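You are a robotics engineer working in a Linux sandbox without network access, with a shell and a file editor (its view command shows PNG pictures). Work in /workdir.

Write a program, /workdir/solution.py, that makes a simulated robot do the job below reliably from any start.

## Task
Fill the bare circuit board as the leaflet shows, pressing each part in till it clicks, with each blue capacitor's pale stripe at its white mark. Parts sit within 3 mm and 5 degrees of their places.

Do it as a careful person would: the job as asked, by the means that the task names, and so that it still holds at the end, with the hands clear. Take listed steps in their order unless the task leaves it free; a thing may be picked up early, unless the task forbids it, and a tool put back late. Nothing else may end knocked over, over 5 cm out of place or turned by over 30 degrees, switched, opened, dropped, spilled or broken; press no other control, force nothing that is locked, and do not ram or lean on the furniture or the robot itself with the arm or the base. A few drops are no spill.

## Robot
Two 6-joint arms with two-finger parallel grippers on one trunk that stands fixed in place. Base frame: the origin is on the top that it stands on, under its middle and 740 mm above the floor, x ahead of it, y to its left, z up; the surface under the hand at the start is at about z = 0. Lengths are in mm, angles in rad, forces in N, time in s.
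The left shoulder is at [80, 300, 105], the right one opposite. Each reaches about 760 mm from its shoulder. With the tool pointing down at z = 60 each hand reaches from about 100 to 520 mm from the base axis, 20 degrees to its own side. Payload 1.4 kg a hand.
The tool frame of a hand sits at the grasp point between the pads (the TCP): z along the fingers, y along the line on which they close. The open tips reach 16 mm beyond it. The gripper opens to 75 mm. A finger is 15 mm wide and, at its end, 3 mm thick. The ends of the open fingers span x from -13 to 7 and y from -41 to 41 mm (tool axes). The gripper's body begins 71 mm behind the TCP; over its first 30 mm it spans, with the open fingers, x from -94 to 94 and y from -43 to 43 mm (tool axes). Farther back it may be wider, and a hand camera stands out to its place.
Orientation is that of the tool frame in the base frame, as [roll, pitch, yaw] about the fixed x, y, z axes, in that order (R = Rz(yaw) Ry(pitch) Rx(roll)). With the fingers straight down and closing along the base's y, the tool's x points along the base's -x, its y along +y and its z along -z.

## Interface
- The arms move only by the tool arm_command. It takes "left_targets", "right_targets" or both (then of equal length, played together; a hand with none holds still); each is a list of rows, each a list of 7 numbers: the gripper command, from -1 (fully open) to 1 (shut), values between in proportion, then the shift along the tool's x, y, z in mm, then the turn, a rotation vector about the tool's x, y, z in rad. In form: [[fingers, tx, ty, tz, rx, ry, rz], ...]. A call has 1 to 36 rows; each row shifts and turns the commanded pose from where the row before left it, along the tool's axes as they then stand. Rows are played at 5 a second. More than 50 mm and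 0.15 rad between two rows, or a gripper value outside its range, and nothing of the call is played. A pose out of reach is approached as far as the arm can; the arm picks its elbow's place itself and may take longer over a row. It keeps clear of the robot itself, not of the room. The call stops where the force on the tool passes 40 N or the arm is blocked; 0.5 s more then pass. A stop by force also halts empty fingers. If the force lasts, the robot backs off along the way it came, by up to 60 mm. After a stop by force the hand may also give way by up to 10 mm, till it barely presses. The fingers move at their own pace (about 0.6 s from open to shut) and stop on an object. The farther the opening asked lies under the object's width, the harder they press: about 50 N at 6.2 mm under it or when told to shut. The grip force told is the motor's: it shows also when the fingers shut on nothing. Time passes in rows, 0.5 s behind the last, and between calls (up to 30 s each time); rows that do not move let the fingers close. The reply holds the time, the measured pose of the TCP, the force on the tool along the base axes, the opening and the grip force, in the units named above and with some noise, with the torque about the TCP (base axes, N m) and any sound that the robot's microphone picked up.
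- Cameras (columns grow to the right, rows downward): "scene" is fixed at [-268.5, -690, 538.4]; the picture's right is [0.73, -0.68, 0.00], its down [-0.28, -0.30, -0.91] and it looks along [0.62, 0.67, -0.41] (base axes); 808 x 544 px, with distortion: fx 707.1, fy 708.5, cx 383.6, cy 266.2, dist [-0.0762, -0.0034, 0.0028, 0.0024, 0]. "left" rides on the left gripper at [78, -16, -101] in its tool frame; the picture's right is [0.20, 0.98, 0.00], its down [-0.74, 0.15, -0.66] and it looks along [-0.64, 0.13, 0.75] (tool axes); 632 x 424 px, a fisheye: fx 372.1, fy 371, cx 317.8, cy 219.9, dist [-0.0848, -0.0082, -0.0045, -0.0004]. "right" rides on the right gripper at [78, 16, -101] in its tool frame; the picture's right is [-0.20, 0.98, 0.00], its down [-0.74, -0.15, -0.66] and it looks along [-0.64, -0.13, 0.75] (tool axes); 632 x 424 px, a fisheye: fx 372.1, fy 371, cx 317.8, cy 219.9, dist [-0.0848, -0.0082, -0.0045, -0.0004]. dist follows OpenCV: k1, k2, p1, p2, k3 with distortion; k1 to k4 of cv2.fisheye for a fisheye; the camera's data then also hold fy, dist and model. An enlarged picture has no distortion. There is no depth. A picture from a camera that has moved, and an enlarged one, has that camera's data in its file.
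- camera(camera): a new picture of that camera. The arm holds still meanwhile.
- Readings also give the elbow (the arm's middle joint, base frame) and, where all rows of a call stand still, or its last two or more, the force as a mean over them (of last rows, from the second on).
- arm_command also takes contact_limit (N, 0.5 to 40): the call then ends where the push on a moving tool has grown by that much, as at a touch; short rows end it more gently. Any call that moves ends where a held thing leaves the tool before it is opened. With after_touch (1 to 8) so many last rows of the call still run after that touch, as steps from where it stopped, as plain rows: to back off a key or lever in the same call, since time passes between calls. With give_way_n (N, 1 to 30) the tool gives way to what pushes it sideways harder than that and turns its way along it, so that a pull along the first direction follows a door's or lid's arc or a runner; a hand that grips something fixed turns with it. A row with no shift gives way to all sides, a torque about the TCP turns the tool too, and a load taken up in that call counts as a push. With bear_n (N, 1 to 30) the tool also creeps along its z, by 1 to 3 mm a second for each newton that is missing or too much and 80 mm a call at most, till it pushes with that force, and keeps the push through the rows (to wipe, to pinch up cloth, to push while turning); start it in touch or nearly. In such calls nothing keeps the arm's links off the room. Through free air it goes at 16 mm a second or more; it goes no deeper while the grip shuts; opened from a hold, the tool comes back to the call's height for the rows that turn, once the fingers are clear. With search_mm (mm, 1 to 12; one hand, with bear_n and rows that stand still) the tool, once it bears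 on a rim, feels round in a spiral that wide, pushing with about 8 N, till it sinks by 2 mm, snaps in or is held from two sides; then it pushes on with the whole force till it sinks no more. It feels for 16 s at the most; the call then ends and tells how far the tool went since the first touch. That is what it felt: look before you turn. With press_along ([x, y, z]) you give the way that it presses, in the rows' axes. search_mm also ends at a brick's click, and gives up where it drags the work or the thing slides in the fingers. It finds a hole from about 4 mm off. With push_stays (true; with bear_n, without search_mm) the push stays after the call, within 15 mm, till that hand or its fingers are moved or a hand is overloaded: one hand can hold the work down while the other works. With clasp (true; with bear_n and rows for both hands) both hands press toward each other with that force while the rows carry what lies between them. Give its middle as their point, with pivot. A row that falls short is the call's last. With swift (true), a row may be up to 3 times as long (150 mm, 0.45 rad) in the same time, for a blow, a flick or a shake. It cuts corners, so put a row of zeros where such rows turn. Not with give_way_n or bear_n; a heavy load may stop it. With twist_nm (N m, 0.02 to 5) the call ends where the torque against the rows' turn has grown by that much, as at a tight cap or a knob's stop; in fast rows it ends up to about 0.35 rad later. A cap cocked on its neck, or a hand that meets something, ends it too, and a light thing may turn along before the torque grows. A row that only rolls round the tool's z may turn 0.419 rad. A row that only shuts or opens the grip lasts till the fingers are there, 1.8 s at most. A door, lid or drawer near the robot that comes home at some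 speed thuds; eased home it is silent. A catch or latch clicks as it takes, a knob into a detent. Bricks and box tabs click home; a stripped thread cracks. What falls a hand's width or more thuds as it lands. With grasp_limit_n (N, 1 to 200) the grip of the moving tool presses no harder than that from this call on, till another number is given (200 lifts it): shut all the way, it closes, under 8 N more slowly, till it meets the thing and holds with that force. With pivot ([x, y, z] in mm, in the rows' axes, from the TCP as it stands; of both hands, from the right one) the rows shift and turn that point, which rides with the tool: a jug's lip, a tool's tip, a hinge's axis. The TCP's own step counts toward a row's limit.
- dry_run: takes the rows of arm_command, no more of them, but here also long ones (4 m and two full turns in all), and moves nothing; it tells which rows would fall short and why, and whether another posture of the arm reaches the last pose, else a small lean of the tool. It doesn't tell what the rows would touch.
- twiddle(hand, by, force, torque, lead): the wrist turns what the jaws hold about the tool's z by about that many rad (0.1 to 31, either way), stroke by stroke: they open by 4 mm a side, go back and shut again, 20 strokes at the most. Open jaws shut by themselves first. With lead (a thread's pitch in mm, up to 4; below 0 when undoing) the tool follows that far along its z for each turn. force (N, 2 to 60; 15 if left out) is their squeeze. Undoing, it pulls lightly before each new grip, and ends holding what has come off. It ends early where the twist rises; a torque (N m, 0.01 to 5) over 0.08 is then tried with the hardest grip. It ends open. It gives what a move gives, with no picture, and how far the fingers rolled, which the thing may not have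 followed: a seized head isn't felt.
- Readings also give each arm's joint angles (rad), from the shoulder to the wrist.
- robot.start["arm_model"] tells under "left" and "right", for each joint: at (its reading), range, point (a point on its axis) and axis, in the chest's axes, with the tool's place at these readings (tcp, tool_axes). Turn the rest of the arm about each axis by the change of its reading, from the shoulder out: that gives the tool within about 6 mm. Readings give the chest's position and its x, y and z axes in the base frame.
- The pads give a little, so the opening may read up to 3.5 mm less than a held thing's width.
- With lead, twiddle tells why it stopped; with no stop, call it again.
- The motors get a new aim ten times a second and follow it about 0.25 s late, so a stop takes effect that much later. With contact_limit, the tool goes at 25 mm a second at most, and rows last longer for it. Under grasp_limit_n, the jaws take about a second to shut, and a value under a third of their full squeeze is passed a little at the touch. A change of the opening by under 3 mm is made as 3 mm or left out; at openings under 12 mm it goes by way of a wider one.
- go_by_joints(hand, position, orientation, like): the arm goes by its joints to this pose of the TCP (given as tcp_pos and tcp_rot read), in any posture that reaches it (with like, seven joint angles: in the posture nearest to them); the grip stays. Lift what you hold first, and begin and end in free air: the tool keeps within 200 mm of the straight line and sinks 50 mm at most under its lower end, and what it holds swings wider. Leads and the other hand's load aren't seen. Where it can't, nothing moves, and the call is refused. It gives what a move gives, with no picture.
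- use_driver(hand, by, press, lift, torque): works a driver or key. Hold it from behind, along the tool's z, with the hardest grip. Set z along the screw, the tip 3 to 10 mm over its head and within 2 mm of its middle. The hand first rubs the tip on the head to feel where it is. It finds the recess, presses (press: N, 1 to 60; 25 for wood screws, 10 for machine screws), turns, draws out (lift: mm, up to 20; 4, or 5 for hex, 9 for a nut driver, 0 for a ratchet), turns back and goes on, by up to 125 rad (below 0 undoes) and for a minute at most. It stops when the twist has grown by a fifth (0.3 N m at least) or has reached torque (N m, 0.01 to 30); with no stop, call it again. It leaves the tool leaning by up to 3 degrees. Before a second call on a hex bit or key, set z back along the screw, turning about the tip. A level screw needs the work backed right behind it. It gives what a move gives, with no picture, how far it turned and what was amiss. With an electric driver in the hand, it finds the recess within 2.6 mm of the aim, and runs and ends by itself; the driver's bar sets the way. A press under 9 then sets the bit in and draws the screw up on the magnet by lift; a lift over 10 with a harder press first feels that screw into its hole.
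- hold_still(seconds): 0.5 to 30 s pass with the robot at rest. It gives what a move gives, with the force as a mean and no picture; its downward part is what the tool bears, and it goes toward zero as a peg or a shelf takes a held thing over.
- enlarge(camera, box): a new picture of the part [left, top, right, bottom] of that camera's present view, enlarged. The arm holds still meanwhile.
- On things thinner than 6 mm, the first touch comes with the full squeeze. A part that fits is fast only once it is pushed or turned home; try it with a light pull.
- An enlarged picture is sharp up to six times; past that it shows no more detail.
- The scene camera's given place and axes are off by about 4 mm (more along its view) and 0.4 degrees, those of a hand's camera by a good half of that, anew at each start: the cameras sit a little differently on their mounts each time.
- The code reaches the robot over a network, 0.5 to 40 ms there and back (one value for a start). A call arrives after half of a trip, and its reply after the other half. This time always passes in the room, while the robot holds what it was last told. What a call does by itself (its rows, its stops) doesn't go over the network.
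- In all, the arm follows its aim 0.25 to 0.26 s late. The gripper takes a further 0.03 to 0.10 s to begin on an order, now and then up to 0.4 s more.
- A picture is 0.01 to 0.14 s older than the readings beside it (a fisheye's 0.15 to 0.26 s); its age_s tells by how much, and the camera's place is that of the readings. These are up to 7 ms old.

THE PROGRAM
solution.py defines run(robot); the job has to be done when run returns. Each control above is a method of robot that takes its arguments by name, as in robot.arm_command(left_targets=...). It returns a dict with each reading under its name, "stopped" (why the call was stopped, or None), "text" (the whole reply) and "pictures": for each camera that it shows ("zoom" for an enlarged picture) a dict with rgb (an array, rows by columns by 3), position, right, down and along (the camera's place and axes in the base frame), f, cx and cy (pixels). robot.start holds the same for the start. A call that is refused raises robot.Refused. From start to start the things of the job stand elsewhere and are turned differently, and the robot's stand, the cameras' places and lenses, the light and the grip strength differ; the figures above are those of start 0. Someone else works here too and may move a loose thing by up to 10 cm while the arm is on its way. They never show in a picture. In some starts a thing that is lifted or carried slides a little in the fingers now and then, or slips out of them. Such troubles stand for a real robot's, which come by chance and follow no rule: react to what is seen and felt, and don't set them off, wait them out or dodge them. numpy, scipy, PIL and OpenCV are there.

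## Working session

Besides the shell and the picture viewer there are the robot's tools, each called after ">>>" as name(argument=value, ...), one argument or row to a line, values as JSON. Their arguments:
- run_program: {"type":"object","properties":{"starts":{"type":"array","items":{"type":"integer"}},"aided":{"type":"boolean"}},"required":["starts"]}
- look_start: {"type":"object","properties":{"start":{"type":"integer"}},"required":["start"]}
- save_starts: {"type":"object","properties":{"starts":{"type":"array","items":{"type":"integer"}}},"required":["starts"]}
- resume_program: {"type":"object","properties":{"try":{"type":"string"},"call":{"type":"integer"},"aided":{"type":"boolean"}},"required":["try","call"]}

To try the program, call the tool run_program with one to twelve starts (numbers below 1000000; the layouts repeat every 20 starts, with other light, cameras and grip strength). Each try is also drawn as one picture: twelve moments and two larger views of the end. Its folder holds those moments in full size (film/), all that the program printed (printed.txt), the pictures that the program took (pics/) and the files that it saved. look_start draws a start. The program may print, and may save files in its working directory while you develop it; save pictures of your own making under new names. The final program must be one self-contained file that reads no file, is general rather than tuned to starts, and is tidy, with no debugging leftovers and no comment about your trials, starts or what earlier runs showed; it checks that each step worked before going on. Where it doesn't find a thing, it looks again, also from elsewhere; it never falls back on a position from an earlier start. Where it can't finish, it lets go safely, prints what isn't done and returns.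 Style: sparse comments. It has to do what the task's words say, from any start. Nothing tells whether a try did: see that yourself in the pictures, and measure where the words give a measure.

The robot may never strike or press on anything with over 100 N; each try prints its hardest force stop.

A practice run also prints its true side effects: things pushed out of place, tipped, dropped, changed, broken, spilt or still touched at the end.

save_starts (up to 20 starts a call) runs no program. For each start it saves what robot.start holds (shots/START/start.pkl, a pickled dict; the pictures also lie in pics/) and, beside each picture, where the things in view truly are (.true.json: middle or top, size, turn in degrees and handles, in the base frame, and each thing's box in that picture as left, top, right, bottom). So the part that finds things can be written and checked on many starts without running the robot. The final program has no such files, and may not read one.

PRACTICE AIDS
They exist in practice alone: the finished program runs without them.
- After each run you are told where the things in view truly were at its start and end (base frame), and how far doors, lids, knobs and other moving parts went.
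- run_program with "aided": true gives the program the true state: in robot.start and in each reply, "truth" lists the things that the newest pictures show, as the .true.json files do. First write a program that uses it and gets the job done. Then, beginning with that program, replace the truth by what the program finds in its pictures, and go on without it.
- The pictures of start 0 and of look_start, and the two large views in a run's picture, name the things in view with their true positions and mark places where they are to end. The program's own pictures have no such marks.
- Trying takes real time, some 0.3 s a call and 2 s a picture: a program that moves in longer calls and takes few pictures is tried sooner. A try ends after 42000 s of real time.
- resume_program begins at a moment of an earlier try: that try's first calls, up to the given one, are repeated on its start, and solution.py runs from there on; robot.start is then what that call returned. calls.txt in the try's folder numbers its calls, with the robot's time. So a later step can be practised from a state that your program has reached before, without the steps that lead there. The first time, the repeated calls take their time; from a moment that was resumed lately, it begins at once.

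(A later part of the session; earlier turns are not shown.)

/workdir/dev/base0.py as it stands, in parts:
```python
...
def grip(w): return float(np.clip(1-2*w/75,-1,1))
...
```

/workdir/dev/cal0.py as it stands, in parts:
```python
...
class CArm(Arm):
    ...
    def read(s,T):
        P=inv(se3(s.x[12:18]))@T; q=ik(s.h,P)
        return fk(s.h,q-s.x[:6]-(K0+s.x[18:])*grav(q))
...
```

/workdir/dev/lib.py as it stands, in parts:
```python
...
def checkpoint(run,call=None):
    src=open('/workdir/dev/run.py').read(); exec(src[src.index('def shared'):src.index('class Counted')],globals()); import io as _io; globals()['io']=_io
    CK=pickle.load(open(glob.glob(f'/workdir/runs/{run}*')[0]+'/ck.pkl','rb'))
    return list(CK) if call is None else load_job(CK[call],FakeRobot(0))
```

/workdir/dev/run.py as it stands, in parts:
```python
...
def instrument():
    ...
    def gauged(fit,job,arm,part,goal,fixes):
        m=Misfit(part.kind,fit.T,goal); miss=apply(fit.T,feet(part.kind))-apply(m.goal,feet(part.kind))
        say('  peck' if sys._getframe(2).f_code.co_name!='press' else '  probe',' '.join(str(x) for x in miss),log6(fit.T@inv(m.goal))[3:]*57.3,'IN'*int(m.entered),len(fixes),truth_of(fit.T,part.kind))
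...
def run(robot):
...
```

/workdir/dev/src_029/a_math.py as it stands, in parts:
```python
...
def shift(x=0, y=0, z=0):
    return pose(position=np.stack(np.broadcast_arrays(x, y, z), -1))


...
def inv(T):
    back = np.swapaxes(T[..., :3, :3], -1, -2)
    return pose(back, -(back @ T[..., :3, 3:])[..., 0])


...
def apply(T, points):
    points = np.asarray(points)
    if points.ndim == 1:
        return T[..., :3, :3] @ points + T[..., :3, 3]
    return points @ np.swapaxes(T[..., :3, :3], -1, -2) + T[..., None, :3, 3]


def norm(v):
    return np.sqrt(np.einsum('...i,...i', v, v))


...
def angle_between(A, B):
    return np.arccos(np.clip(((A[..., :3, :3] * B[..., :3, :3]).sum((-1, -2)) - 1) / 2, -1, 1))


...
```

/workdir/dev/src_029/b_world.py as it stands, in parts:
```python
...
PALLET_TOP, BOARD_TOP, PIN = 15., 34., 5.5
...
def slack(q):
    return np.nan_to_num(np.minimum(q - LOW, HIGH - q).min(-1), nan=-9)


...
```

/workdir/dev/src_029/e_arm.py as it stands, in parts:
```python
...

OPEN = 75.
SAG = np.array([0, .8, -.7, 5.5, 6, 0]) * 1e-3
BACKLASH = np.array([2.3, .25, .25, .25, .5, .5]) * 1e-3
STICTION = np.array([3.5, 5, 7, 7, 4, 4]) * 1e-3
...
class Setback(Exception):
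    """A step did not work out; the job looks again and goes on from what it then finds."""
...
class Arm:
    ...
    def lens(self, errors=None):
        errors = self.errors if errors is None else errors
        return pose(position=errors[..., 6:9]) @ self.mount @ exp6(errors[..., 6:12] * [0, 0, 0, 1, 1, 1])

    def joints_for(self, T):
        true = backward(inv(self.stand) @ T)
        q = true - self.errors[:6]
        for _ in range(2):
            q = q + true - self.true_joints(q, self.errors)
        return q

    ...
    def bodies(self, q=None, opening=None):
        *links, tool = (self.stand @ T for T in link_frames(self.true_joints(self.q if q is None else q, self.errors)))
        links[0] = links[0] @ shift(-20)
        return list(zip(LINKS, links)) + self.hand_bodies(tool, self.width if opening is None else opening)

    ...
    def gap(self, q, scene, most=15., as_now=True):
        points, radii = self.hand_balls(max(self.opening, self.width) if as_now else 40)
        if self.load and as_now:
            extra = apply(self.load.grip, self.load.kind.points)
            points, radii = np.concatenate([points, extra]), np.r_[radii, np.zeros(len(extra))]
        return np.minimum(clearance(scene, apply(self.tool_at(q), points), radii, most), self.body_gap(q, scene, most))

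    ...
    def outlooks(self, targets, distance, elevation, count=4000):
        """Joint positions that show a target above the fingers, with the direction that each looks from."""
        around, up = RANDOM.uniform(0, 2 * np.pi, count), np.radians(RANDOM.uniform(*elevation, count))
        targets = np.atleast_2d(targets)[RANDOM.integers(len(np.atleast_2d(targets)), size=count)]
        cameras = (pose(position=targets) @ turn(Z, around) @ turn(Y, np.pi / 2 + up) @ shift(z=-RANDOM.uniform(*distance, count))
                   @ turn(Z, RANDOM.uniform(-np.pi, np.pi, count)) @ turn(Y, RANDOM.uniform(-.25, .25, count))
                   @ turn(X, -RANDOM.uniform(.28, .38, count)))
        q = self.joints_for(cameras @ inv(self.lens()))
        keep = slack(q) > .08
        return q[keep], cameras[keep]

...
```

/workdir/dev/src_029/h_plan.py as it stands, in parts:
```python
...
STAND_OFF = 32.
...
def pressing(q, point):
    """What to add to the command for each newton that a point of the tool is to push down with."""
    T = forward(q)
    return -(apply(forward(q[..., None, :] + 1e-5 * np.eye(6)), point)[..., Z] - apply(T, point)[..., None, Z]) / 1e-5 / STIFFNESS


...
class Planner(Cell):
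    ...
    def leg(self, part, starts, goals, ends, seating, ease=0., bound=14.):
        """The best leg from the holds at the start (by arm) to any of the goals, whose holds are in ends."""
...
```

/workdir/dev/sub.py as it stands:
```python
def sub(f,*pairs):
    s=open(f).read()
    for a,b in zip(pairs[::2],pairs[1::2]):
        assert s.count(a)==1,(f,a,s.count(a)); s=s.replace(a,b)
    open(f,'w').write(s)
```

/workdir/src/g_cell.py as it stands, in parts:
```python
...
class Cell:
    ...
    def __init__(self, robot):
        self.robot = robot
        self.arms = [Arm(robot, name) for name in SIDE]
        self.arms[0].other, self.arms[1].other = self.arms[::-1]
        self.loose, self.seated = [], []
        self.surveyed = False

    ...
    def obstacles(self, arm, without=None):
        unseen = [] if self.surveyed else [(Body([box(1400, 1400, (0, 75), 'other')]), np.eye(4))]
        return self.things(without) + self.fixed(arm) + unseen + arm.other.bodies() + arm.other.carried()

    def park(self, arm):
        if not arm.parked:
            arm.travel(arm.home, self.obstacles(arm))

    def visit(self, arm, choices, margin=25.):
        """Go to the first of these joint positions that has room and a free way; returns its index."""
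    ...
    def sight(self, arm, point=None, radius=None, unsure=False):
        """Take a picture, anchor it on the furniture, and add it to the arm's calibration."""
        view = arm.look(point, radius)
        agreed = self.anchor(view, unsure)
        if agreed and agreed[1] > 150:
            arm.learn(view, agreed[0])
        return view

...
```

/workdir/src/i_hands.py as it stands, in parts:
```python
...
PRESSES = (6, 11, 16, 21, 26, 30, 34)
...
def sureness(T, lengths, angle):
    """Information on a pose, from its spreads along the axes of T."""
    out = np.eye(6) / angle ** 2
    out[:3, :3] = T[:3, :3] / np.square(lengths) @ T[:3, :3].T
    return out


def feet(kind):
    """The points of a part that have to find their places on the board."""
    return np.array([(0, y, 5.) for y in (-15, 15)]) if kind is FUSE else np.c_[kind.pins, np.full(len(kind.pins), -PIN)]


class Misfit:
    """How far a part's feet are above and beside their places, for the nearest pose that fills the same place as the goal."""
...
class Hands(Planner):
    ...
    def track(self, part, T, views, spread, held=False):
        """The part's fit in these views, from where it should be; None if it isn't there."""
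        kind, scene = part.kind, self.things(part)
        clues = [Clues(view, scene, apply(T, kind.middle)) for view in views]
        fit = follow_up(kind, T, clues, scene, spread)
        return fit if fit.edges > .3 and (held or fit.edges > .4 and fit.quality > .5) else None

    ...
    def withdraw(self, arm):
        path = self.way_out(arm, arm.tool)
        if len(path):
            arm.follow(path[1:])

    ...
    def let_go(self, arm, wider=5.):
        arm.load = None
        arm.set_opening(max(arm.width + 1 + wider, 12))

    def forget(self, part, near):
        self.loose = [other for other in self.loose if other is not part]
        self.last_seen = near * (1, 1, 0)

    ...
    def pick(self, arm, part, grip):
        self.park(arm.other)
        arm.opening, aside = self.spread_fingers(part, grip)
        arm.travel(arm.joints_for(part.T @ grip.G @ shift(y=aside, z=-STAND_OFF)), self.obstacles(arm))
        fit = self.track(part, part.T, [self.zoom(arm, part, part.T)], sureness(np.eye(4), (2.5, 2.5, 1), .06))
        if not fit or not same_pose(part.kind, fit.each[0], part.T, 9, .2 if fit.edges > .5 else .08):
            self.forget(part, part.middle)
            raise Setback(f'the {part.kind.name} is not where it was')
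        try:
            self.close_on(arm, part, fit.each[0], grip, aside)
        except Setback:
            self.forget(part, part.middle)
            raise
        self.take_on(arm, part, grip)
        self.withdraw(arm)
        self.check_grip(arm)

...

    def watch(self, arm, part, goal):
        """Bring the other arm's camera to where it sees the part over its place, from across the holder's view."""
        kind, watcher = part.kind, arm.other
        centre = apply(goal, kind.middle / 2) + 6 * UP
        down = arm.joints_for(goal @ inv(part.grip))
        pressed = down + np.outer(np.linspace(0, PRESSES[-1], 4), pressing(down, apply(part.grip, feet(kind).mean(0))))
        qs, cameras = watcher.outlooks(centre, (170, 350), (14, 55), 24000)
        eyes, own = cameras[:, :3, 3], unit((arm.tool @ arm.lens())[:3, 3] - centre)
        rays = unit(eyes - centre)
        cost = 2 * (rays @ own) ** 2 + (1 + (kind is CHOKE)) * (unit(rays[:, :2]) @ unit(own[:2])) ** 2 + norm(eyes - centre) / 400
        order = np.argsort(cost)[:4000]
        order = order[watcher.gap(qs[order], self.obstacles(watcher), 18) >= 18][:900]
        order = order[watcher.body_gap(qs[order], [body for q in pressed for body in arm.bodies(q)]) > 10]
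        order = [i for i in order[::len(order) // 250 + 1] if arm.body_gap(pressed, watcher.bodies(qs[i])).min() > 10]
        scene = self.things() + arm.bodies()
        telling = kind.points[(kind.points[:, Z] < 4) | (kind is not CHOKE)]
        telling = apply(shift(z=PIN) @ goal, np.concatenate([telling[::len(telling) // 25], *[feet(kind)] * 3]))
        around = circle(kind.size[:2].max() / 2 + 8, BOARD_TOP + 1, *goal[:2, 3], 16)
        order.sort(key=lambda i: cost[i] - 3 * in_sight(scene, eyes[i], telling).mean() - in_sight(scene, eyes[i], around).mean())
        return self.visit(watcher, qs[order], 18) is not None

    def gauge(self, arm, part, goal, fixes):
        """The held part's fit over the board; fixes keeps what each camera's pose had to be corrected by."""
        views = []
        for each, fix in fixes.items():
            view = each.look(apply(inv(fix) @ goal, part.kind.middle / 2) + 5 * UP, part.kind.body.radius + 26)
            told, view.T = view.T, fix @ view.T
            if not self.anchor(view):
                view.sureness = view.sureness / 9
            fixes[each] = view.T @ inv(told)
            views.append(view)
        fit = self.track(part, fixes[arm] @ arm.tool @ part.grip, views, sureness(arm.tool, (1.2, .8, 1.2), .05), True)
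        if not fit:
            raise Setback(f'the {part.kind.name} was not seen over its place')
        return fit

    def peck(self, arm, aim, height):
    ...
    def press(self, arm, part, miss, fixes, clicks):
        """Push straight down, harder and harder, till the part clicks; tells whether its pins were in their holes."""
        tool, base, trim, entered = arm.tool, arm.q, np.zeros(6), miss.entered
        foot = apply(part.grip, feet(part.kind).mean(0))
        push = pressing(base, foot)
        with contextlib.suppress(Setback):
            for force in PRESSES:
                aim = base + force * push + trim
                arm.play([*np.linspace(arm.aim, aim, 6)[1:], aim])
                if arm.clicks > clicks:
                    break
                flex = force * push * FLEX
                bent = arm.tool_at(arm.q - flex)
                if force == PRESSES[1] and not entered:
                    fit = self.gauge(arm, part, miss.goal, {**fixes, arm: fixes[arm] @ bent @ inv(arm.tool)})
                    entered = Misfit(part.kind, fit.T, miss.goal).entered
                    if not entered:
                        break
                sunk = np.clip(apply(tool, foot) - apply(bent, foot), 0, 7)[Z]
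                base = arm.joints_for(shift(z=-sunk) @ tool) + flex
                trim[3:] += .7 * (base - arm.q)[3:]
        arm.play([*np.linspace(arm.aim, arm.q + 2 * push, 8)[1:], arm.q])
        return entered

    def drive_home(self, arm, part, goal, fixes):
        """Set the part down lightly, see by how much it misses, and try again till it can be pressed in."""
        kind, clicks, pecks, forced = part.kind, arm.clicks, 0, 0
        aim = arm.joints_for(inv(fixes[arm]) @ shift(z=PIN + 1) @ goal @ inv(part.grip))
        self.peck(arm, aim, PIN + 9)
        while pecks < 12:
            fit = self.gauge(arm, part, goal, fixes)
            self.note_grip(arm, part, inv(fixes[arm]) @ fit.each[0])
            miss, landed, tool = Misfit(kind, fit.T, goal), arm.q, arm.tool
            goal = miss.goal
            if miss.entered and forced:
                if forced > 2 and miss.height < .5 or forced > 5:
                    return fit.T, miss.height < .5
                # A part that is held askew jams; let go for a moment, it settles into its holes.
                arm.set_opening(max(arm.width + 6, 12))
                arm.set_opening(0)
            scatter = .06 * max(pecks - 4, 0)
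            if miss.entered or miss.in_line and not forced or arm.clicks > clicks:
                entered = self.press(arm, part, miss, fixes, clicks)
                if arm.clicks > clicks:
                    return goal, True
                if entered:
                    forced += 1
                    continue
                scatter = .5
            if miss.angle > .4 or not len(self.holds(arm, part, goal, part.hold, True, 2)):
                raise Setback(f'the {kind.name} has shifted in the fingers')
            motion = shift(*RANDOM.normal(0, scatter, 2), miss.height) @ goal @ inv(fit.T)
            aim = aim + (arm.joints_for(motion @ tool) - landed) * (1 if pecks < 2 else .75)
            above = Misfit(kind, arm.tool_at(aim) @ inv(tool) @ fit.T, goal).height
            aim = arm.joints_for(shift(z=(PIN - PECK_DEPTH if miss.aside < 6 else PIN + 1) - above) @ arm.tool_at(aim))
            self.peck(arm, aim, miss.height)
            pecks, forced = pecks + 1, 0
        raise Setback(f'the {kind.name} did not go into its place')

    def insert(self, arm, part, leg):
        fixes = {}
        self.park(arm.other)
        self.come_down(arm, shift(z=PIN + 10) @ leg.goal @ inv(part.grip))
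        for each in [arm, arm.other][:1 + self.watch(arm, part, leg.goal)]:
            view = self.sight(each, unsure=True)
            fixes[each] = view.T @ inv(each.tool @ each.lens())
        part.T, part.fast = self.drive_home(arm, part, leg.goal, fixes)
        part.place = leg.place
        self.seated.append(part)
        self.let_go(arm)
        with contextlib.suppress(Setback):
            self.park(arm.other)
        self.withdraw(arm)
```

View /workdir/a.png

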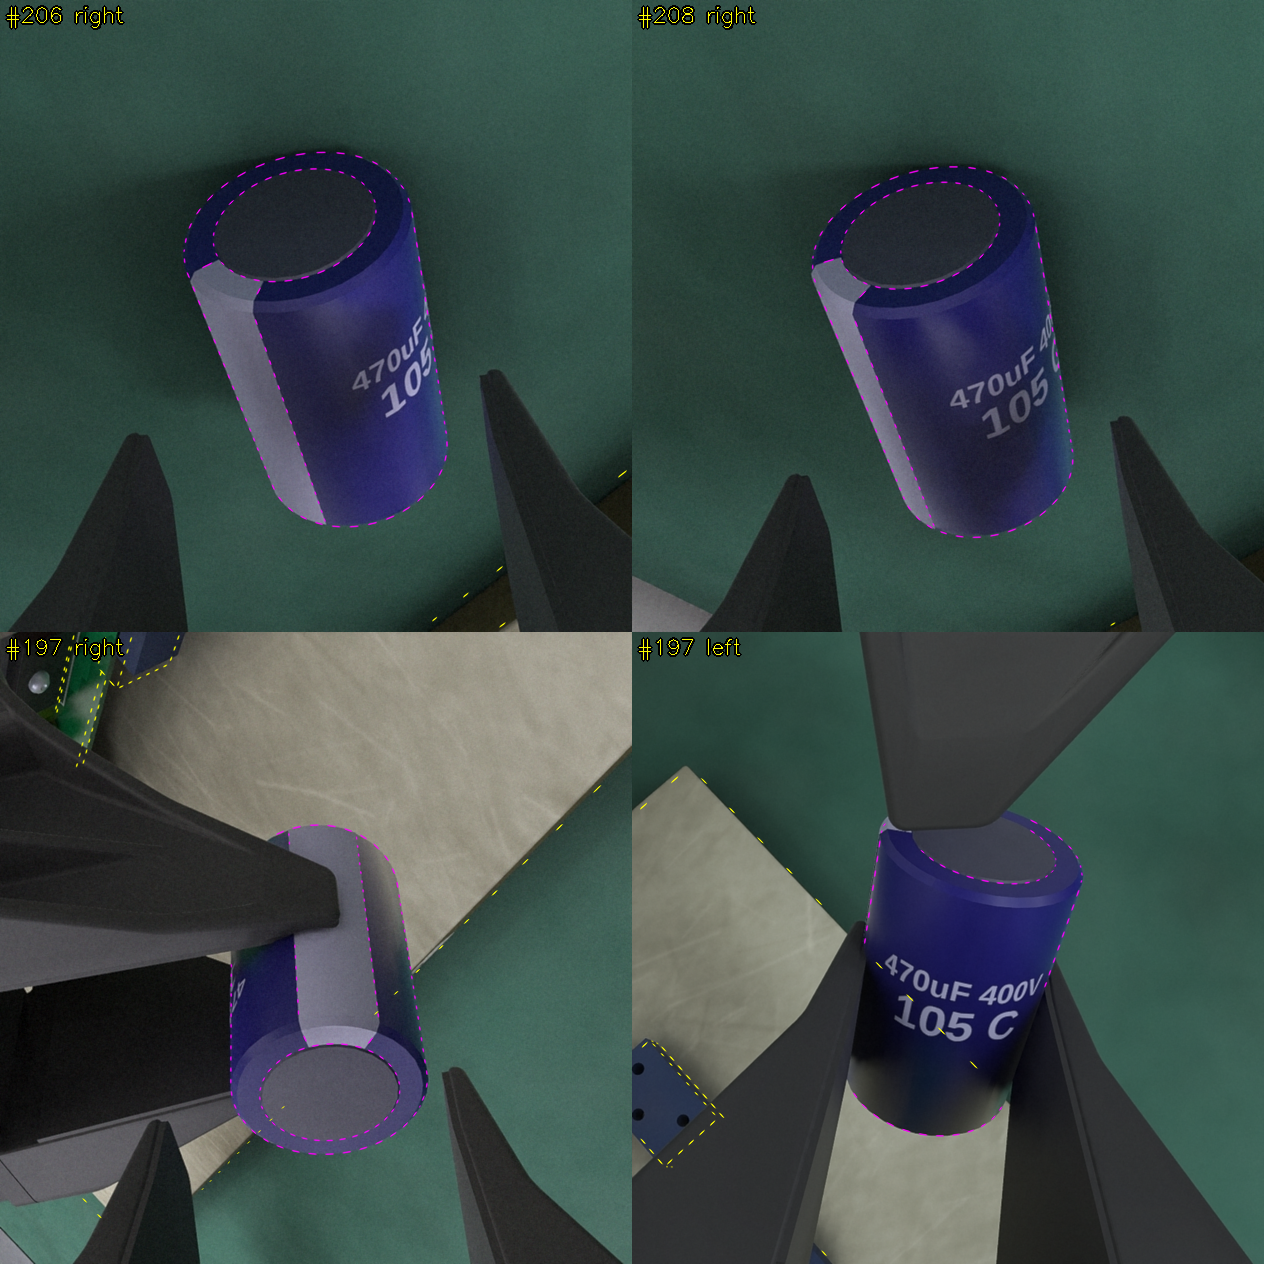

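```bash
cd /workdir && cat src/h_plan.py; grep -n "LOW\b" src/b_world.py
```

```text
# ---------------------------------------------------------------- planning

STIFFNESS = np.array([80, 80, 80, 10, 10, 10]) * 1e3
STAND_OFF = 32.
FUSE_AXIS = 42.


def seat(kind, x, y):
    return shift(x, y, FUSE_AXIS - kind.middle[Z] if kind is FUSE else BOARD_TOP)


def pressing(q, point):
    """What to add to the command for each newton that a point of the tool is to push down with."""
    T = forward(q)
    return -(apply(forward(q[..., None, :] + 1e-5 * np.eye(6)), point)[..., Z] - apply(T, point)[..., None, Z]) / 1e-5 / STIFFNESS


class Leg:
    """Taking a part from where it is to a goal, in one hand or by way of both."""

    def __init__(self, cost, giver, first, goal, taker=None, second=None, meeting=None):
        self.cost, self.giver, self.first, self.goal = cost, giver, first, goal
        self.taker, self.second, self.meeting, self.place = taker, second, meeting, None


def cheapest(legs):
    return min(filter(None, legs), key=lambda leg: leg.cost, default=None)


class Planner(Cell):
    def finger_room(self, tools, openings, scene):
        """Room that the fingers have from the ground, and from other things."""
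        points = np.concatenate([apply(tools @ shift(z=-back), finger_pairs(openings, count))
                                 for back, count in ((0, None), (12, 30))], 1)
        return clearance(GROUND, points, 0, 4), clearance(scene[len(GROUND):], points, 0, 4)

    def holds(self, arm, part, T, grips, seating=False, ease=0.):
        """Those of the grips that the arm can have on the part at this pose, the best first."""
        tools = T @ grips.G
        lean = np.arccos(np.clip(-tools[:, Z, Z], -1, 1))
        keep = (lean < .56 + .1 * ease) & (grips.askew < 2.2 + 2 * ease) & (np.abs(tools[:, Z, Y]) < .1) if seating else lean < 1.1
        grips, tools, lean = grips[keep], tools[keep], lean[keep]
        q = arm.joints_for(tools)
        spare = np.minimum(slack(q), slack(arm.joints_for(shift(z=16) @ tools if seating else tools @ shift(z=-STAND_OFF))))
        if seating:
            spare = np.minimum(spare, slack(q + 30 * pressing(q, TIP * UP)) + .03)
        keep = np.flatnonzero(spare > .06 - .035 * ease)
        keep = keep[np.argsort(grips.cost[keep] + lean[keep])[:2500]]
        if not len(keep):
            return grips[keep]
        grips, tools, lean, q, spare = grips[keep], tools[keep], lean[keep], q[keep], spare[keep]
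        scene = self.things(part)
        ground, room = self.finger_room(tools, grips.width + 5 - 2 * ease, scene)
        body = np.minimum(clearance(scene, apply(tools, arm.palm_balls[:, :3]), arm.palm_balls[:, 3], 15),
                          arm.body_gap(q, scene + self.fixed(arm)))
        good = (ground > .9 - ease) & (room > 1 - ease) & (body > 6 - 3 * ease)
        extra = (.5 * np.maximum(3.5 - room, 0) + .3 * np.maximum(2 - ground, 0) + (15 - body) / 15
                 + (lean / (.3 if seating else .8)) ** 2 + 3 * np.maximum(.2 - spare, 0))
        return grips.dearer(np.where(good, extra, np.inf))

    @functools.cache
    def postures(self, arm):
        """Joint positions with the tool in the open space between the arms."""
        places = apply(arm.stand @ inv(arm.foot), RANDOM.uniform((190, -150, 95), (400, 150, 270), (60000, 3)))
        q = arm.joints_for(pose(Rotation.random(len(places), RANDOM).as_matrix(), places))
        q = q[slack(q) > .1][:9000]
        q = q[arm.gap(q, FURNITURE + self.fixed(arm), 20) >= 20]
        return q, arm.tool_at(q)

    def meeting(self, part, giver, first, taker, second):
        """A cost and a pose of the part at which both arms can hold it and come and go."""
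        q2, tools = self.postures(taker)
        poses = tools @ inv(second)
        q1 = giver.joints_for(poses @ first)
        keep = slack(q1) > .1
        q1, q2, poses = q1[keep], q2[keep], poses[keep]
        backs = [arm.joints_for(poses @ G @ shift(z=-STAND_OFF - 8)) for arm, G in ((giver, first), (taker, second))]
        spare = np.min([slack(q) for q in (q1, q2, *backs)], 0)
        cost = 4 * np.maximum(.35 - spare, 0) + poses[:, Z, 3] / 250 + .3 * (np.abs(poses[:, :2, 3]) < (100, 130)).all(1)
        order = [i for i in np.argsort(cost) if spare[i] > .1][:24]
        if not order:
            return None
        scene = self.things(part) + self.fixed(giver)
        room = np.min([arm.gap(q[order], scene, 20, False) for arm, q in zip((giver, taker) * 2, (q1, q2, *backs))], 0)
        for i in np.array(order)[room >= 20][:8]:
            if all(arm.body_gap(q[None], arm.other.bodies(other), 20)[0] >= 20
                   for arm, q, other in ((giver, q1[i], q2[i]), (taker, q2[i], q1[i]))):
                return cost[i], poses[i]
        return None

    def handover(self, part, giver, starts, taker, ends, bound, ease):
        """The best leg that passes the part from one arm to the other, if it costs less than the bound."""
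        pairs = [(a.cost[0] + b.cost[0] + 1.5 * max(angle, 0), a, b, goal) for a in starts.by_way(30) for goal, grips in ends
                 for b in grips.by_way(14) if (angle := a.G[0, :3, Z] @ b.G[0, :3, Z]) < .55]
        best = None
        for hope, a, b, goal in sorted(pairs, key=lambda pair: pair[0])[:60]:
            if hope + 1.2 > bound:
                break
            fixed, a, b = hope - a.cost[0] - b.cost[0], a[:: len(a) // 24 + 1], b[:10]
            meeting = self.meeting(part, giver, a.G[len(a) // 2], taker, b.G[0])
            if meeting is None or hope + meeting[0] > bound:
                continue
            room = hands_apart(giver, a, taker, b, 8)
            costs = np.where(room > 1 - ease, a.cost[:, None] + b.cost + .6 * np.maximum(3.2 - room, 0), np.inf) + fixed + .5
            i, j = np.unravel_index(costs.argmin(), costs.shape)
            meeting = costs[i, j] + meeting[0] < bound and self.meeting(part, giver, a.G[i], taker, b.G[j])
            if meeting:
                bound = costs[i, j] + meeting[0]
                best = Leg(bound, giver, a[i], goal, taker, b[j], meeting[1])
        return best

    def leg(self, part, starts, goals, ends, seating, ease=0., bound=14.):
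        """The best leg from the holds at the start (by arm) to any of the goals, whose holds are in ends."""
        legs = []
        for (arm, grips), goal in itertools.product(starts.items(), goals):
            both = self.holds(arm, part, goal, grips, seating, ease)
            if len(both):
                legs.append(Leg(both.cost[0], arm, both[0], goal))
        for arm, grips in starts.items():
            best = cheapest(legs)
            legs.append(self.handover(part, arm, grips, arm.other, ends(arm.other), best.cost if best else bound, ease))
        return cheapest(legs)

    def rests(self, part, count, steady=True):
        """Some poses of the part on free ground between the arms: steady ones, or as it hangs from a hand that points down."""
        kind, scene = part.kind, self.things(part)
        spots = apply(self.arms[0].stand @ inv(self.arms[0].foot), RANDOM.uniform((190, -200, 0), (380, 200, 0), (600, 3)))
        reach = kind.body.radius + 4
        edge = np.min([spots[:, X] + 190, 300 - np.abs(spots[:, Y])], 0)
        spots[:, Z] = np.where(edge > 0, PALLET_TOP, 0)
        room = np.minimum(clearance(scene[len(GROUND):], spots[:, None] + 6 * UP, reach, 25), 3 * (np.abs(edge) - reach + 4))
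        spots = spots[np.argsort(-room + norm(spots[:, :2] - (-100, self.arms[0].stand[Y, 3] - 300)) / 15)[:min(40, (room > 0).sum())]]
        tilt = np.pi / 2 + .125 * (kind is CHOKE)
        lying = ([turn(Y, a) for a in np.arange(24) * np.pi / 12] if kind is FUSE else
                 [turn(Y, tilt) @ turn(Z, a) for a in np.arange(24) * np.pi / 12] if kind is CAPACITOR else
                 [turn(Y, -tilt)] if kind is RECTIFIER else [turn(Y, tilt), turn(Y, -tilt)] + [np.eye(4)] * (kind is RELAY))
        if not steady:
            lying = [FLIP @ turn(Y, lean) @ pose(part.grip[:3, :3]) for lean in (-.4, -.2, 0, .2, .4)]
        poses = []
        for spot in spots[RANDOM.integers(len(spots), size=count)] if len(spots) else []:
            T = turn(Z, RANDOM.uniform(0, 2 * np.pi)) @ lying[RANDOM.integers(len(lying))] @ pose(position=-kind.middle)
            poses.append(pose(position=spot - apply(T, kind.body.corners)[:, Z].min() * UP) @ T)
        return poses

    def starts(self, part, ease=0.):
        holder = [arm for arm in self.arms if arm.load is part]
        options = ({holder[0]: part.hold} if holder else
                   {arm: self.holds(arm, part, part.T, grips_of(part.kind, ease > 0), False, ease) for arm in self.arms})
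        return {arm: grips for arm, grips in options.items() if len(grips)}

    def plan(self, parts, places, ease=0.):
        """The first leg of the best way for one of the parts into one of the places, and that part."""
        kind = parts[0].kind
        goals = [(seat(*place) @ S, place) for place in places for S in symmetries(kind)]
        poses = [goal for goal, _ in goals]

        @functools.cache
        def ends(arm):
            return [(goal, self.holds(arm, parts[0], goal, grips_of(kind), True, ease)) for goal in poses]

        starts, best, chosen = [self.starts(part, ease) for part in parts], None, None
        for part, holds in zip(parts, starts):
            leg = self.leg(part, holds, poses, ends, True, ease, best.cost if best else 14)
            if leg and leg is cheapest([best, leg]):
                best, chosen = leg, part
        if best:
            best.place = next(place for goal, place in goals if goal is best.goal)
        bound = best.cost - 3 if best else np.inf
        for attempt, (part, holds) in zip(range(24), itertools.cycle([pair for pair in zip(parts, starts) if pair[1]])):
            if bound < 5 + .25 * attempt:
                break
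            rests = self.rests(part, 40 if attempt % 3 < 2 else 1)
            first = self.leg(part, holds, rests, lambda arm: [(T, self.holds(arm, part, T, grips_of(kind))) for T in rests if len(rests) < 2], False, ease)
            if first:
                onward = {arm: self.holds(arm, part, first.goal, grips_of(kind)) for arm in self.arms}
                second = self.leg(part, onward, poses, ends, True, 0, min(bound - first.cost / 3, 14))
                if second and first.cost / 3 + second.cost < bound:
                    best, chosen, bound = first, part, first.cost / 3 + second.cost
        return best, chosen
126:LOW = np.array([-2.58, -1.535, .035, -1.535, -1.535, -2.059])
171:    return np.nan_to_num(np.minimum(q - LOW, HIGH - q).min(-1), nan=-9)
```

```bash
cd /workdir && python - <<'E'
exec(open('dev/sub.py').read())
sub('src/e_arm.py',"""        keep = slack(q) > .08
        return q[keep], cameras[keep]""","""        keep = (slack(q) > .08) & (q[:, 1] > -1) & (q[:, 2] > STRETCHED)
        return q[keep], cameras[keep]""",
"OPEN = 75.\n","OPEN = 75.\nSTRETCHED = .8\n")
sub('src/g_cell.py',"        self.loose, self.seated = [], []\n","        self.loose, self.seated, self.mishaps = [], [], []\n")
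sub('src/h_plan.py',
"""        spare = np.minimum(slack(q), slack(arm.joints_for(shift(z=16) @ tools if seating else tools @ shift(z=-STAND_OFF))))
""","""        off = arm.joints_for(shift(z=16) @ tools if seating else tools @ shift(z=-STAND_OFF))
        spare, stretch = np.minimum(slack(q), slack(off)), np.maximum(STRETCHED + .1 - np.minimum(q, off)[:, 2], 0)
""",
"""        keep = keep[np.argsort(grips.cost[keep] + lean[keep])[:2500]]
""","""        keep = keep[np.argsort((grips.cost + lean + stretch)[keep])[:2500]]
""",
"""        grips, tools, lean, q, spare = grips[keep], tools[keep], lean[keep], q[keep], spare[keep]
""","""        grips, tools, lean, q, spare, stretch = (values[keep] for values in (grips, tools, lean, q, spare, stretch))
""",
""" + 3 * np.maximum(.2 - spare, 0))
""",""" + 3 * np.maximum(.2 - spare, 0) + 8 * stretch ** 2)
        for failed in (tool for who, tool in self.mishaps if who is arm):
            extra = extra + 2 * (norm(tools[:, :3, 3] - failed[:3, 3]) < 20) * (angle_between(tools, failed) < .2)
""")
sub('src/i_hands.py',
"""        except Setback:
            self.forget(part, part.middle)
            raise
""","""        except Setback:
            self.mishaps.append((arm, part.T @ grip.G))
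            self.forget(part, part.middle)
            raise
""",
"""    def watch(self, arm, part, goal):""","""    def fix_of(self, arm):
        \"\"\"The motion that takes the arm's camera from where it is reckoned to be to where its picture shows it.\"\"\"
        return self.sight(arm, unsure=True).T @ inv(arm.tool @ arm.lens())

    def watch(self, arm, part, goal, fixes):""",
"""        down = arm.joints_for(goal @ inv(part.grip))
        pressed = down + np.outer(np.linspace(0, PRESSES[-1], 4), pressing(down, apply(part.grip, feet(kind).mean(0))))
""","""        down, up = arm.joints_for(shift(z=[0, PIN + 15]) @ goal @ inv(part.grip))
        pressed = np.array([up, down, down + PRESSES[2] * pressing(down, apply(part.grip, feet(kind).mean(0)))])
""",
"""watcher.gap(qs[order], self.obstacles(watcher), 18) >= 18]""","""watcher.gap(qs[order], self.obstacles(watcher) + arm.bodies(up)[-3:], 18) >= 18]""",
"""        return self.visit(watcher, qs[order], 18) is not None
""","""        with contextlib.suppress(Setback):
            if self.visit(watcher, qs[order], 18) is not None:
                fixes[watcher] = self.fix_of(watcher)

    def dismiss(self, watcher, fixes):
        fixes.pop(watcher, None)
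        with contextlib.suppress(Setback):
            self.park(watcher)
""",
"""        fit = self.track(part, fixes[arm] @ arm.tool @ part.grip, views, sureness(arm.tool, (1.2, .8, 1.2), .05), True)
        if not fit:
            raise Setback(f'the {part.kind.name} was not seen over its place')
        return fit
""","""        return self.track(part, fixes[arm] @ arm.tool @ part.grip, views, sureness(arm.tool, (1.2, .8, 1.2), .05), True)
""",
"""            for force in PRESSES:
                aim = base""","""            for force in PRESSES:
                if force == PRESSES[2]:
                    self.dismiss(arm.other, fixes)
                aim = base""",
"""                    entered = Misfit(part.kind, fit.T, miss.goal).entered
""","""                    entered = fit and Misfit(part.kind, fit.T, miss.goal).entered
""",
"""        kind, clicks, pecks, forced = part.kind, arm.clicks, 0, 0
""","""        kind, clicks, pecks, forced, fit = part.kind, arm.clicks, 0, 0, None
""",
"""            fit = self.gauge(arm, part, goal, fixes)
            self.note_grip""","""            fit = self.gauge(arm, part, goal, fixes) or forced and fit
            if not fit:
                raise Setback(f'the {kind.name} was not seen over its place')
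            self.note_grip""",
"""                    forced += 1
                    continue
""","""                    forced += 1
                    self.watch(arm, part, goal, fixes)
                    continue
""",
"""        raise Setback(f'the {kind.name} did not go into its place')
""","""        self.mishaps.append((arm, arm.tool))
        raise Setback(f'the {kind.name} did not go into its place')
""",
"""        fixes = {}
        self.park(arm.other)
""","""        self.park(arm.other)
""",
"""        for each in [arm, arm.other][:1 + self.watch(arm, part, leg.goal)]:
            view = self.sight(each, unsure=True)
            fixes[each] = view.T @ inv(each.tool @ each.lens())
""","""        fixes = {arm: self.fix_of(arm)}
        self.watch(arm, part, leg.goal, fixes)
""",
"""        self.let_go(arm)
        with contextlib.suppress(Setback):
            self.park(arm.other)
        self.withdraw(arm)
""","""        self.let_go(arm)
        self.dismiss(arm.other, fixes)
        self.withdraw(arm)
""")
sub('dev/run.py',"        m=Misfit(part.kind,fit.T,goal);","        if not fit: return\n        m=Misfit(part.kind,fit.T,goal);")
E
sed -n '/def watch/,$p' src/i_hands.py
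```

```text
    def watch(self, arm, part, goal, fixes):
        """Bring the other arm's camera to where it sees the part over its place, from across the holder's view."""
        kind, watcher = part.kind, arm.other
        centre = apply(goal, kind.middle / 2) + 6 * UP
        down, up = arm.joints_for(shift(z=[0, PIN + 15]) @ goal @ inv(part.grip))
        pressed = np.array([up, down, down + PRESSES[2] * pressing(down, apply(part.grip, feet(kind).mean(0)))])
        qs, cameras = watcher.outlooks(centre, (170, 350), (14, 55), 24000)
        eyes, own = cameras[:, :3, 3], unit((arm.tool @ arm.lens())[:3, 3] - centre)
        rays = unit(eyes - centre)
        cost = 2 * (rays @ own) ** 2 + (1 + (kind is CHOKE)) * (unit(rays[:, :2]) @ unit(own[:2])) ** 2 + norm(eyes - centre) / 400
        order = np.argsort(cost)[:4000]
        order = order[watcher.gap(qs[order], self.obstacles(watcher) + arm.bodies(up)[-3:], 18) >= 18][:900]
        order = order[watcher.body_gap(qs[order], [body for q in pressed for body in arm.bodies(q)]) > 10]
        order = [i for i in order[::len(order) // 250 + 1] if arm.body_gap(pressed, watcher.bodies(qs[i])).min() > 10]
        scene = self.things() + arm.bodies()
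        telling = kind.points[(kind.points[:, Z] < 4) | (kind is not CHOKE)]
        telling = apply(shift(z=PIN) @ goal, np.concatenate([telling[::len(telling) // 25], *[feet(kind)] * 3]))
        around = circle(kind.size[:2].max() / 2 + 8, BOARD_TOP + 1, *goal[:2, 3], 16)
        order.sort(key=lambda i: cost[i] - 3 * in_sight(scene, eyes[i], telling).mean() - in_sight(scene, eyes[i], around).mean())
        with contextlib.suppress(Setback):
            if self.visit(watcher, qs[order], 18) is not None:
                fixes[watcher] = self.fix_of(watcher)

    def dismiss(self, watcher, fixes):
        fixes.pop(watcher, None)
        with contextlib.suppress(Setback):
            self.park(watcher)

    def gauge(self, arm, part, goal, fixes):
        """The held part's fit over the board; fixes keeps what each camera's pose had to be corrected by."""
        views = []
        for each, fix in fixes.items():
            view = each.look(apply(inv(fix) @ goal, part.kind.middle / 2) + 5 * UP, part.kind.body.radius + 26)
            told, view.T = view.T, fix @ view.T
            if not self.anchor(view):
                view.sureness = view.sureness / 9
            fixes[each] = view.T @ inv(told)
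            views.append(view)
        return self.track(part, fixes[arm] @ arm.tool @ part.grip, views, sureness(arm.tool, (1.2, .8, 1.2), .05), True)

    def peck(self, arm, aim, height):
        """Rise, and come down on the aim with every joint turning the same way each time."""
        lift = arm.joints_for(shift(z=1) @ arm.tool_at(aim)) - aim
        sides = np.where(np.abs(lift) > 3e-4, np.sign(lift), (1, -1, -1, 1, 1, 1))
        top = aim + sides * np.maximum(DETOUR - 9 * np.abs(lift), 0)
        top = top + lift * (18 - arm.tool_at(top)[Z, 3] + arm.tool_at(aim)[Z, 3])
        rise = [arm.q + mm * lift for mm in (0, 4, 9, 13)] if height < PIN + 3 else []
        arm.play(rise + [top, top] + [aim + mm * lift for mm in (18, 17, 14, 11, 9, 7.2, 5.4, 4, 2.7, 1.6, .7, 0, 0)])

    def press(self, arm, part, miss, fixes, clicks):
        """Push straight down, harder and harder, till the part clicks; tells whether its pins were in their holes."""
        tool, base, trim, entered = arm.tool, arm.q, np.zeros(6), miss.entered
        foot = apply(part.grip, feet(part.kind).mean(0))
        push = pressing(base, foot)
        with contextlib.suppress(Setback):
            for force in PRESSES:
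                if force == PRESSES[2]:
                    self.dismiss(arm.other, fixes)
                aim = base + force * push + trim
                arm.play([*np.linspace(arm.aim, aim, 6)[1:], aim])
                if arm.clicks > clicks:
                    break
                flex = force * push * FLEX
                bent = arm.tool_at(arm.q - flex)
                if force == PRESSES[1] and not entered:
                    fit = self.gauge(arm, part, miss.goal, {**fixes, arm: fixes[arm] @ bent @ inv(arm.tool)})
                    entered = fit and Misfit(part.kind, fit.T, miss.goal).entered
                    if not entered:
                        break
                sunk = np.clip(apply(tool, foot) - apply(bent, foot), 0, 7)[Z]
                base = arm.joints_for(shift(z=-sunk) @ tool) + flex
                trim[3:] += .7 * (base - arm.q)[3:]
        arm.play([*np.linspace(arm.aim, arm.q + 2 * push, 8)[1:], arm.q])
        return entered

    def drive_home(self, arm, part, goal, fixes):
        """Set the part down lightly, see by how much it misses, and try again till it can be pressed in."""
        kind, clicks, pecks, forced, fit = part.kind, arm.clicks, 0, 0, None
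        aim = arm.joints_for(inv(fixes[arm]) @ shift(z=PIN + 1) @ goal @ inv(part.grip))
        self.peck(arm, aim, PIN + 9)
        while pecks < 12:
            fit = self.gauge(arm, part, goal, fixes) or forced and fit
            if not fit:
                raise Setback(f'the {kind.name} was not seen over its place')
            self.note_grip(arm, part, inv(fixes[arm]) @ fit.each[0])
            miss, landed, tool = Misfit(kind, fit.T, goal), arm.q, arm.tool
            goal = miss.goal
            if miss.entered and forced:
                if forced > 2 and miss.height < .5 or forced > 5:
                    return fit.T, miss.height < .5
                # A part that is held askew jams; let go for a moment, it settles into its holes.
                arm.set_opening(max(arm.width + 6, 12))
                arm.set_opening(0)
            scatter = .06 * max(pecks - 4, 0)
            if miss.entered or miss.in_line and not forced or arm.clicks > clicks:
                entered = self.press(arm, part, miss, fixes, clicks)
                if arm.clicks > clicks:
                    return goal, True
                if entered:
                    forced += 1
                    self.watch(arm, part, goal, fixes)
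                    continue
                scatter = .5
            if miss.angle > .4 or not len(self.holds(arm, part, goal, part.hold, True, 2)):
                raise Setback(f'the {kind.name} has shifted in the fingers')
            motion = shift(*RANDOM.normal(0, scatter, 2), miss.height) @ goal @ inv(fit.T)
            aim = aim + (arm.joints_for(motion @ tool) - landed) * (1 if pecks < 2 else .75)
            above = Misfit(kind, arm.tool_at(aim) @ inv(tool) @ fit.T, goal).height
            aim = arm.joints_for(shift(z=(PIN - PECK_DEPTH if miss.aside < 6 else PIN + 1) - above) @ arm.tool_at(aim))
            self.peck(arm, aim, miss.height)
            pecks, forced = pecks + 1, 0
        self.mishaps.append((arm, arm.tool))
        raise Setback(f'the {kind.name} did not go into its place')

    def insert(self, arm, part, leg):
        self.park(arm.other)
        self.come_down(arm, shift(z=PIN + 10) @ leg.goal @ inv(part.grip))
        fixes = {arm: self.fix_of(arm)}
        self.watch(arm, part, leg.goal, fixes)
        part.T, part.fast = self.drive_home(arm, part, leg.goal, fixes)
        part.place = leg.place
        self.seated.append(part)
        self.let_go(arm)
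        self.dismiss(arm.other, fixes)
        self.withdraw(arm)
```

```bash
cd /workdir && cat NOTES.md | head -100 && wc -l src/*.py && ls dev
```

```text
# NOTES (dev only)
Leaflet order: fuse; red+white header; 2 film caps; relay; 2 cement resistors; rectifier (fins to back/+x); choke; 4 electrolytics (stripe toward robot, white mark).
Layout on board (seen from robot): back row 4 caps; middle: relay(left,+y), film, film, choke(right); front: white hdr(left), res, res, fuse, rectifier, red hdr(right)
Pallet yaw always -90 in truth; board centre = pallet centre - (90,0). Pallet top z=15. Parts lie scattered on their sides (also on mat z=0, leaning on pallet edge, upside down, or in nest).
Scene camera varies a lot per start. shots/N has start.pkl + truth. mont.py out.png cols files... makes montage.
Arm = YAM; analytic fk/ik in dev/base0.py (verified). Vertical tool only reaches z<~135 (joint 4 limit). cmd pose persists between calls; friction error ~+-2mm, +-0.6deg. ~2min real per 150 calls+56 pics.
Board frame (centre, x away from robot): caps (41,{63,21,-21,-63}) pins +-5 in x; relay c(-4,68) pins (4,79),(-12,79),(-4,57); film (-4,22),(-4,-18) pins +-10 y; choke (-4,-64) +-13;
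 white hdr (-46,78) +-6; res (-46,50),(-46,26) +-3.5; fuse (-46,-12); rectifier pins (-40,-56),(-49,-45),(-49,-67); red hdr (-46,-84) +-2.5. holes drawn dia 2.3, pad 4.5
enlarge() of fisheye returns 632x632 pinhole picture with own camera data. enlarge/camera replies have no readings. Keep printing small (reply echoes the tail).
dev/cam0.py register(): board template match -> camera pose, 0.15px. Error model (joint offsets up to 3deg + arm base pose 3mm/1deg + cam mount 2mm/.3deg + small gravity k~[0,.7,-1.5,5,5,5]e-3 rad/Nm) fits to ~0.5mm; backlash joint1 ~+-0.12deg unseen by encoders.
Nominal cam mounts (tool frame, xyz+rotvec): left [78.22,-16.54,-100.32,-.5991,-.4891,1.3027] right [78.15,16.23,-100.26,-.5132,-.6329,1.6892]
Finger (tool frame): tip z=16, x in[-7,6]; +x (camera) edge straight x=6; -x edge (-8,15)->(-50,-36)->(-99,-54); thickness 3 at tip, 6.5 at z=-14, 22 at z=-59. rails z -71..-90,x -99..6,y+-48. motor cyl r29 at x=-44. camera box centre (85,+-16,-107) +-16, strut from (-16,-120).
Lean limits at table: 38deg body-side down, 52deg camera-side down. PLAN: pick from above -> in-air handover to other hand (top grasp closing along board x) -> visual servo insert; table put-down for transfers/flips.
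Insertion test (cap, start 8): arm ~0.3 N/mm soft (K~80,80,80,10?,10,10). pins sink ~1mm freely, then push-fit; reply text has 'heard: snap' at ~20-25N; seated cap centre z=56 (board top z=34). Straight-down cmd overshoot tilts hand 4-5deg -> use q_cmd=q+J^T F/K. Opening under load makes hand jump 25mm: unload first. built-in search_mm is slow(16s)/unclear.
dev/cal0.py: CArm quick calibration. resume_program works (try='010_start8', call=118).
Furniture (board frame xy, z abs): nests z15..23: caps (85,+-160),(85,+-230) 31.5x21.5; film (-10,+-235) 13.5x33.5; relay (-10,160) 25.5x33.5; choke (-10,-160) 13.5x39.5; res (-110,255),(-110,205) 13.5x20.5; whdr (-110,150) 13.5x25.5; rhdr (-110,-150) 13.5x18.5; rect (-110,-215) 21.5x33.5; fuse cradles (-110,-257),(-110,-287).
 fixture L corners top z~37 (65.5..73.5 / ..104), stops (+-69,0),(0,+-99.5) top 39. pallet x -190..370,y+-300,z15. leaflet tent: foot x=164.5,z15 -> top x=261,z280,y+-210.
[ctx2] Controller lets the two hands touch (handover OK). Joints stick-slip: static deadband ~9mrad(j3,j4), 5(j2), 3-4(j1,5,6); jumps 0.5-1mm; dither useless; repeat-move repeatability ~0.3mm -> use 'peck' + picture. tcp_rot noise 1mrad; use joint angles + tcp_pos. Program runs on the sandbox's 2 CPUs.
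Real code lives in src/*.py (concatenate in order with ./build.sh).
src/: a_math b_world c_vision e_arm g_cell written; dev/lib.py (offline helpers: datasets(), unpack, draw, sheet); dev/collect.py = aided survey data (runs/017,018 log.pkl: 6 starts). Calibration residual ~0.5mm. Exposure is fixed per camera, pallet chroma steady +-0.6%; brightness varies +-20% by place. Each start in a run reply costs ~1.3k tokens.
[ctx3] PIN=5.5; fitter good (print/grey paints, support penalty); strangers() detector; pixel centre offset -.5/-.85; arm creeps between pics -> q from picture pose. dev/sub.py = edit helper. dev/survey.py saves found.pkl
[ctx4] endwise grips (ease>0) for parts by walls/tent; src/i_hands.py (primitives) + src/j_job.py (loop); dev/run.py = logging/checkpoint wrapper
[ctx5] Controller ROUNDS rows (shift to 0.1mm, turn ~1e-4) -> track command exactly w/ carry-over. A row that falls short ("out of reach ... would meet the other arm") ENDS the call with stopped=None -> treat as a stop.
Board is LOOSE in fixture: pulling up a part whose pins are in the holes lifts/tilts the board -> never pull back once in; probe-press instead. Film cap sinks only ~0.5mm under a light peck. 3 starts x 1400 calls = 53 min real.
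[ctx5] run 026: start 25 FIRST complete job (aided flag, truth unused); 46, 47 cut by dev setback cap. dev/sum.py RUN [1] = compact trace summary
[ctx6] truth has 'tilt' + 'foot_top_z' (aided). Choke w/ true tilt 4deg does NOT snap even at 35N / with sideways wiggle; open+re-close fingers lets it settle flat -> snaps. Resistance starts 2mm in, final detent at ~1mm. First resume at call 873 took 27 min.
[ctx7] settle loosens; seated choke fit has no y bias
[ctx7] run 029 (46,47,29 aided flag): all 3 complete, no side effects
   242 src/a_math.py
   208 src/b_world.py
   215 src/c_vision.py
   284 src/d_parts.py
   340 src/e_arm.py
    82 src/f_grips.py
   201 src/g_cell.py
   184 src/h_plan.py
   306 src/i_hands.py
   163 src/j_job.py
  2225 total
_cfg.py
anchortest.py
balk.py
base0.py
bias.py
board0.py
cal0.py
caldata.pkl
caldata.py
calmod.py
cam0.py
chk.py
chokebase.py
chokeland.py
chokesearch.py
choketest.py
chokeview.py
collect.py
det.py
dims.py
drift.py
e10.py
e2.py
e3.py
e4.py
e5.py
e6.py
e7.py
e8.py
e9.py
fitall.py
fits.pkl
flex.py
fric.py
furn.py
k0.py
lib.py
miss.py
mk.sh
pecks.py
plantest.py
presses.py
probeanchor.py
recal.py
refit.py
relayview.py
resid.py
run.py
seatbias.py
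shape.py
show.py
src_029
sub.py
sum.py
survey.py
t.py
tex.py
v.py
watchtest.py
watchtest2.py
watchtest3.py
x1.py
```

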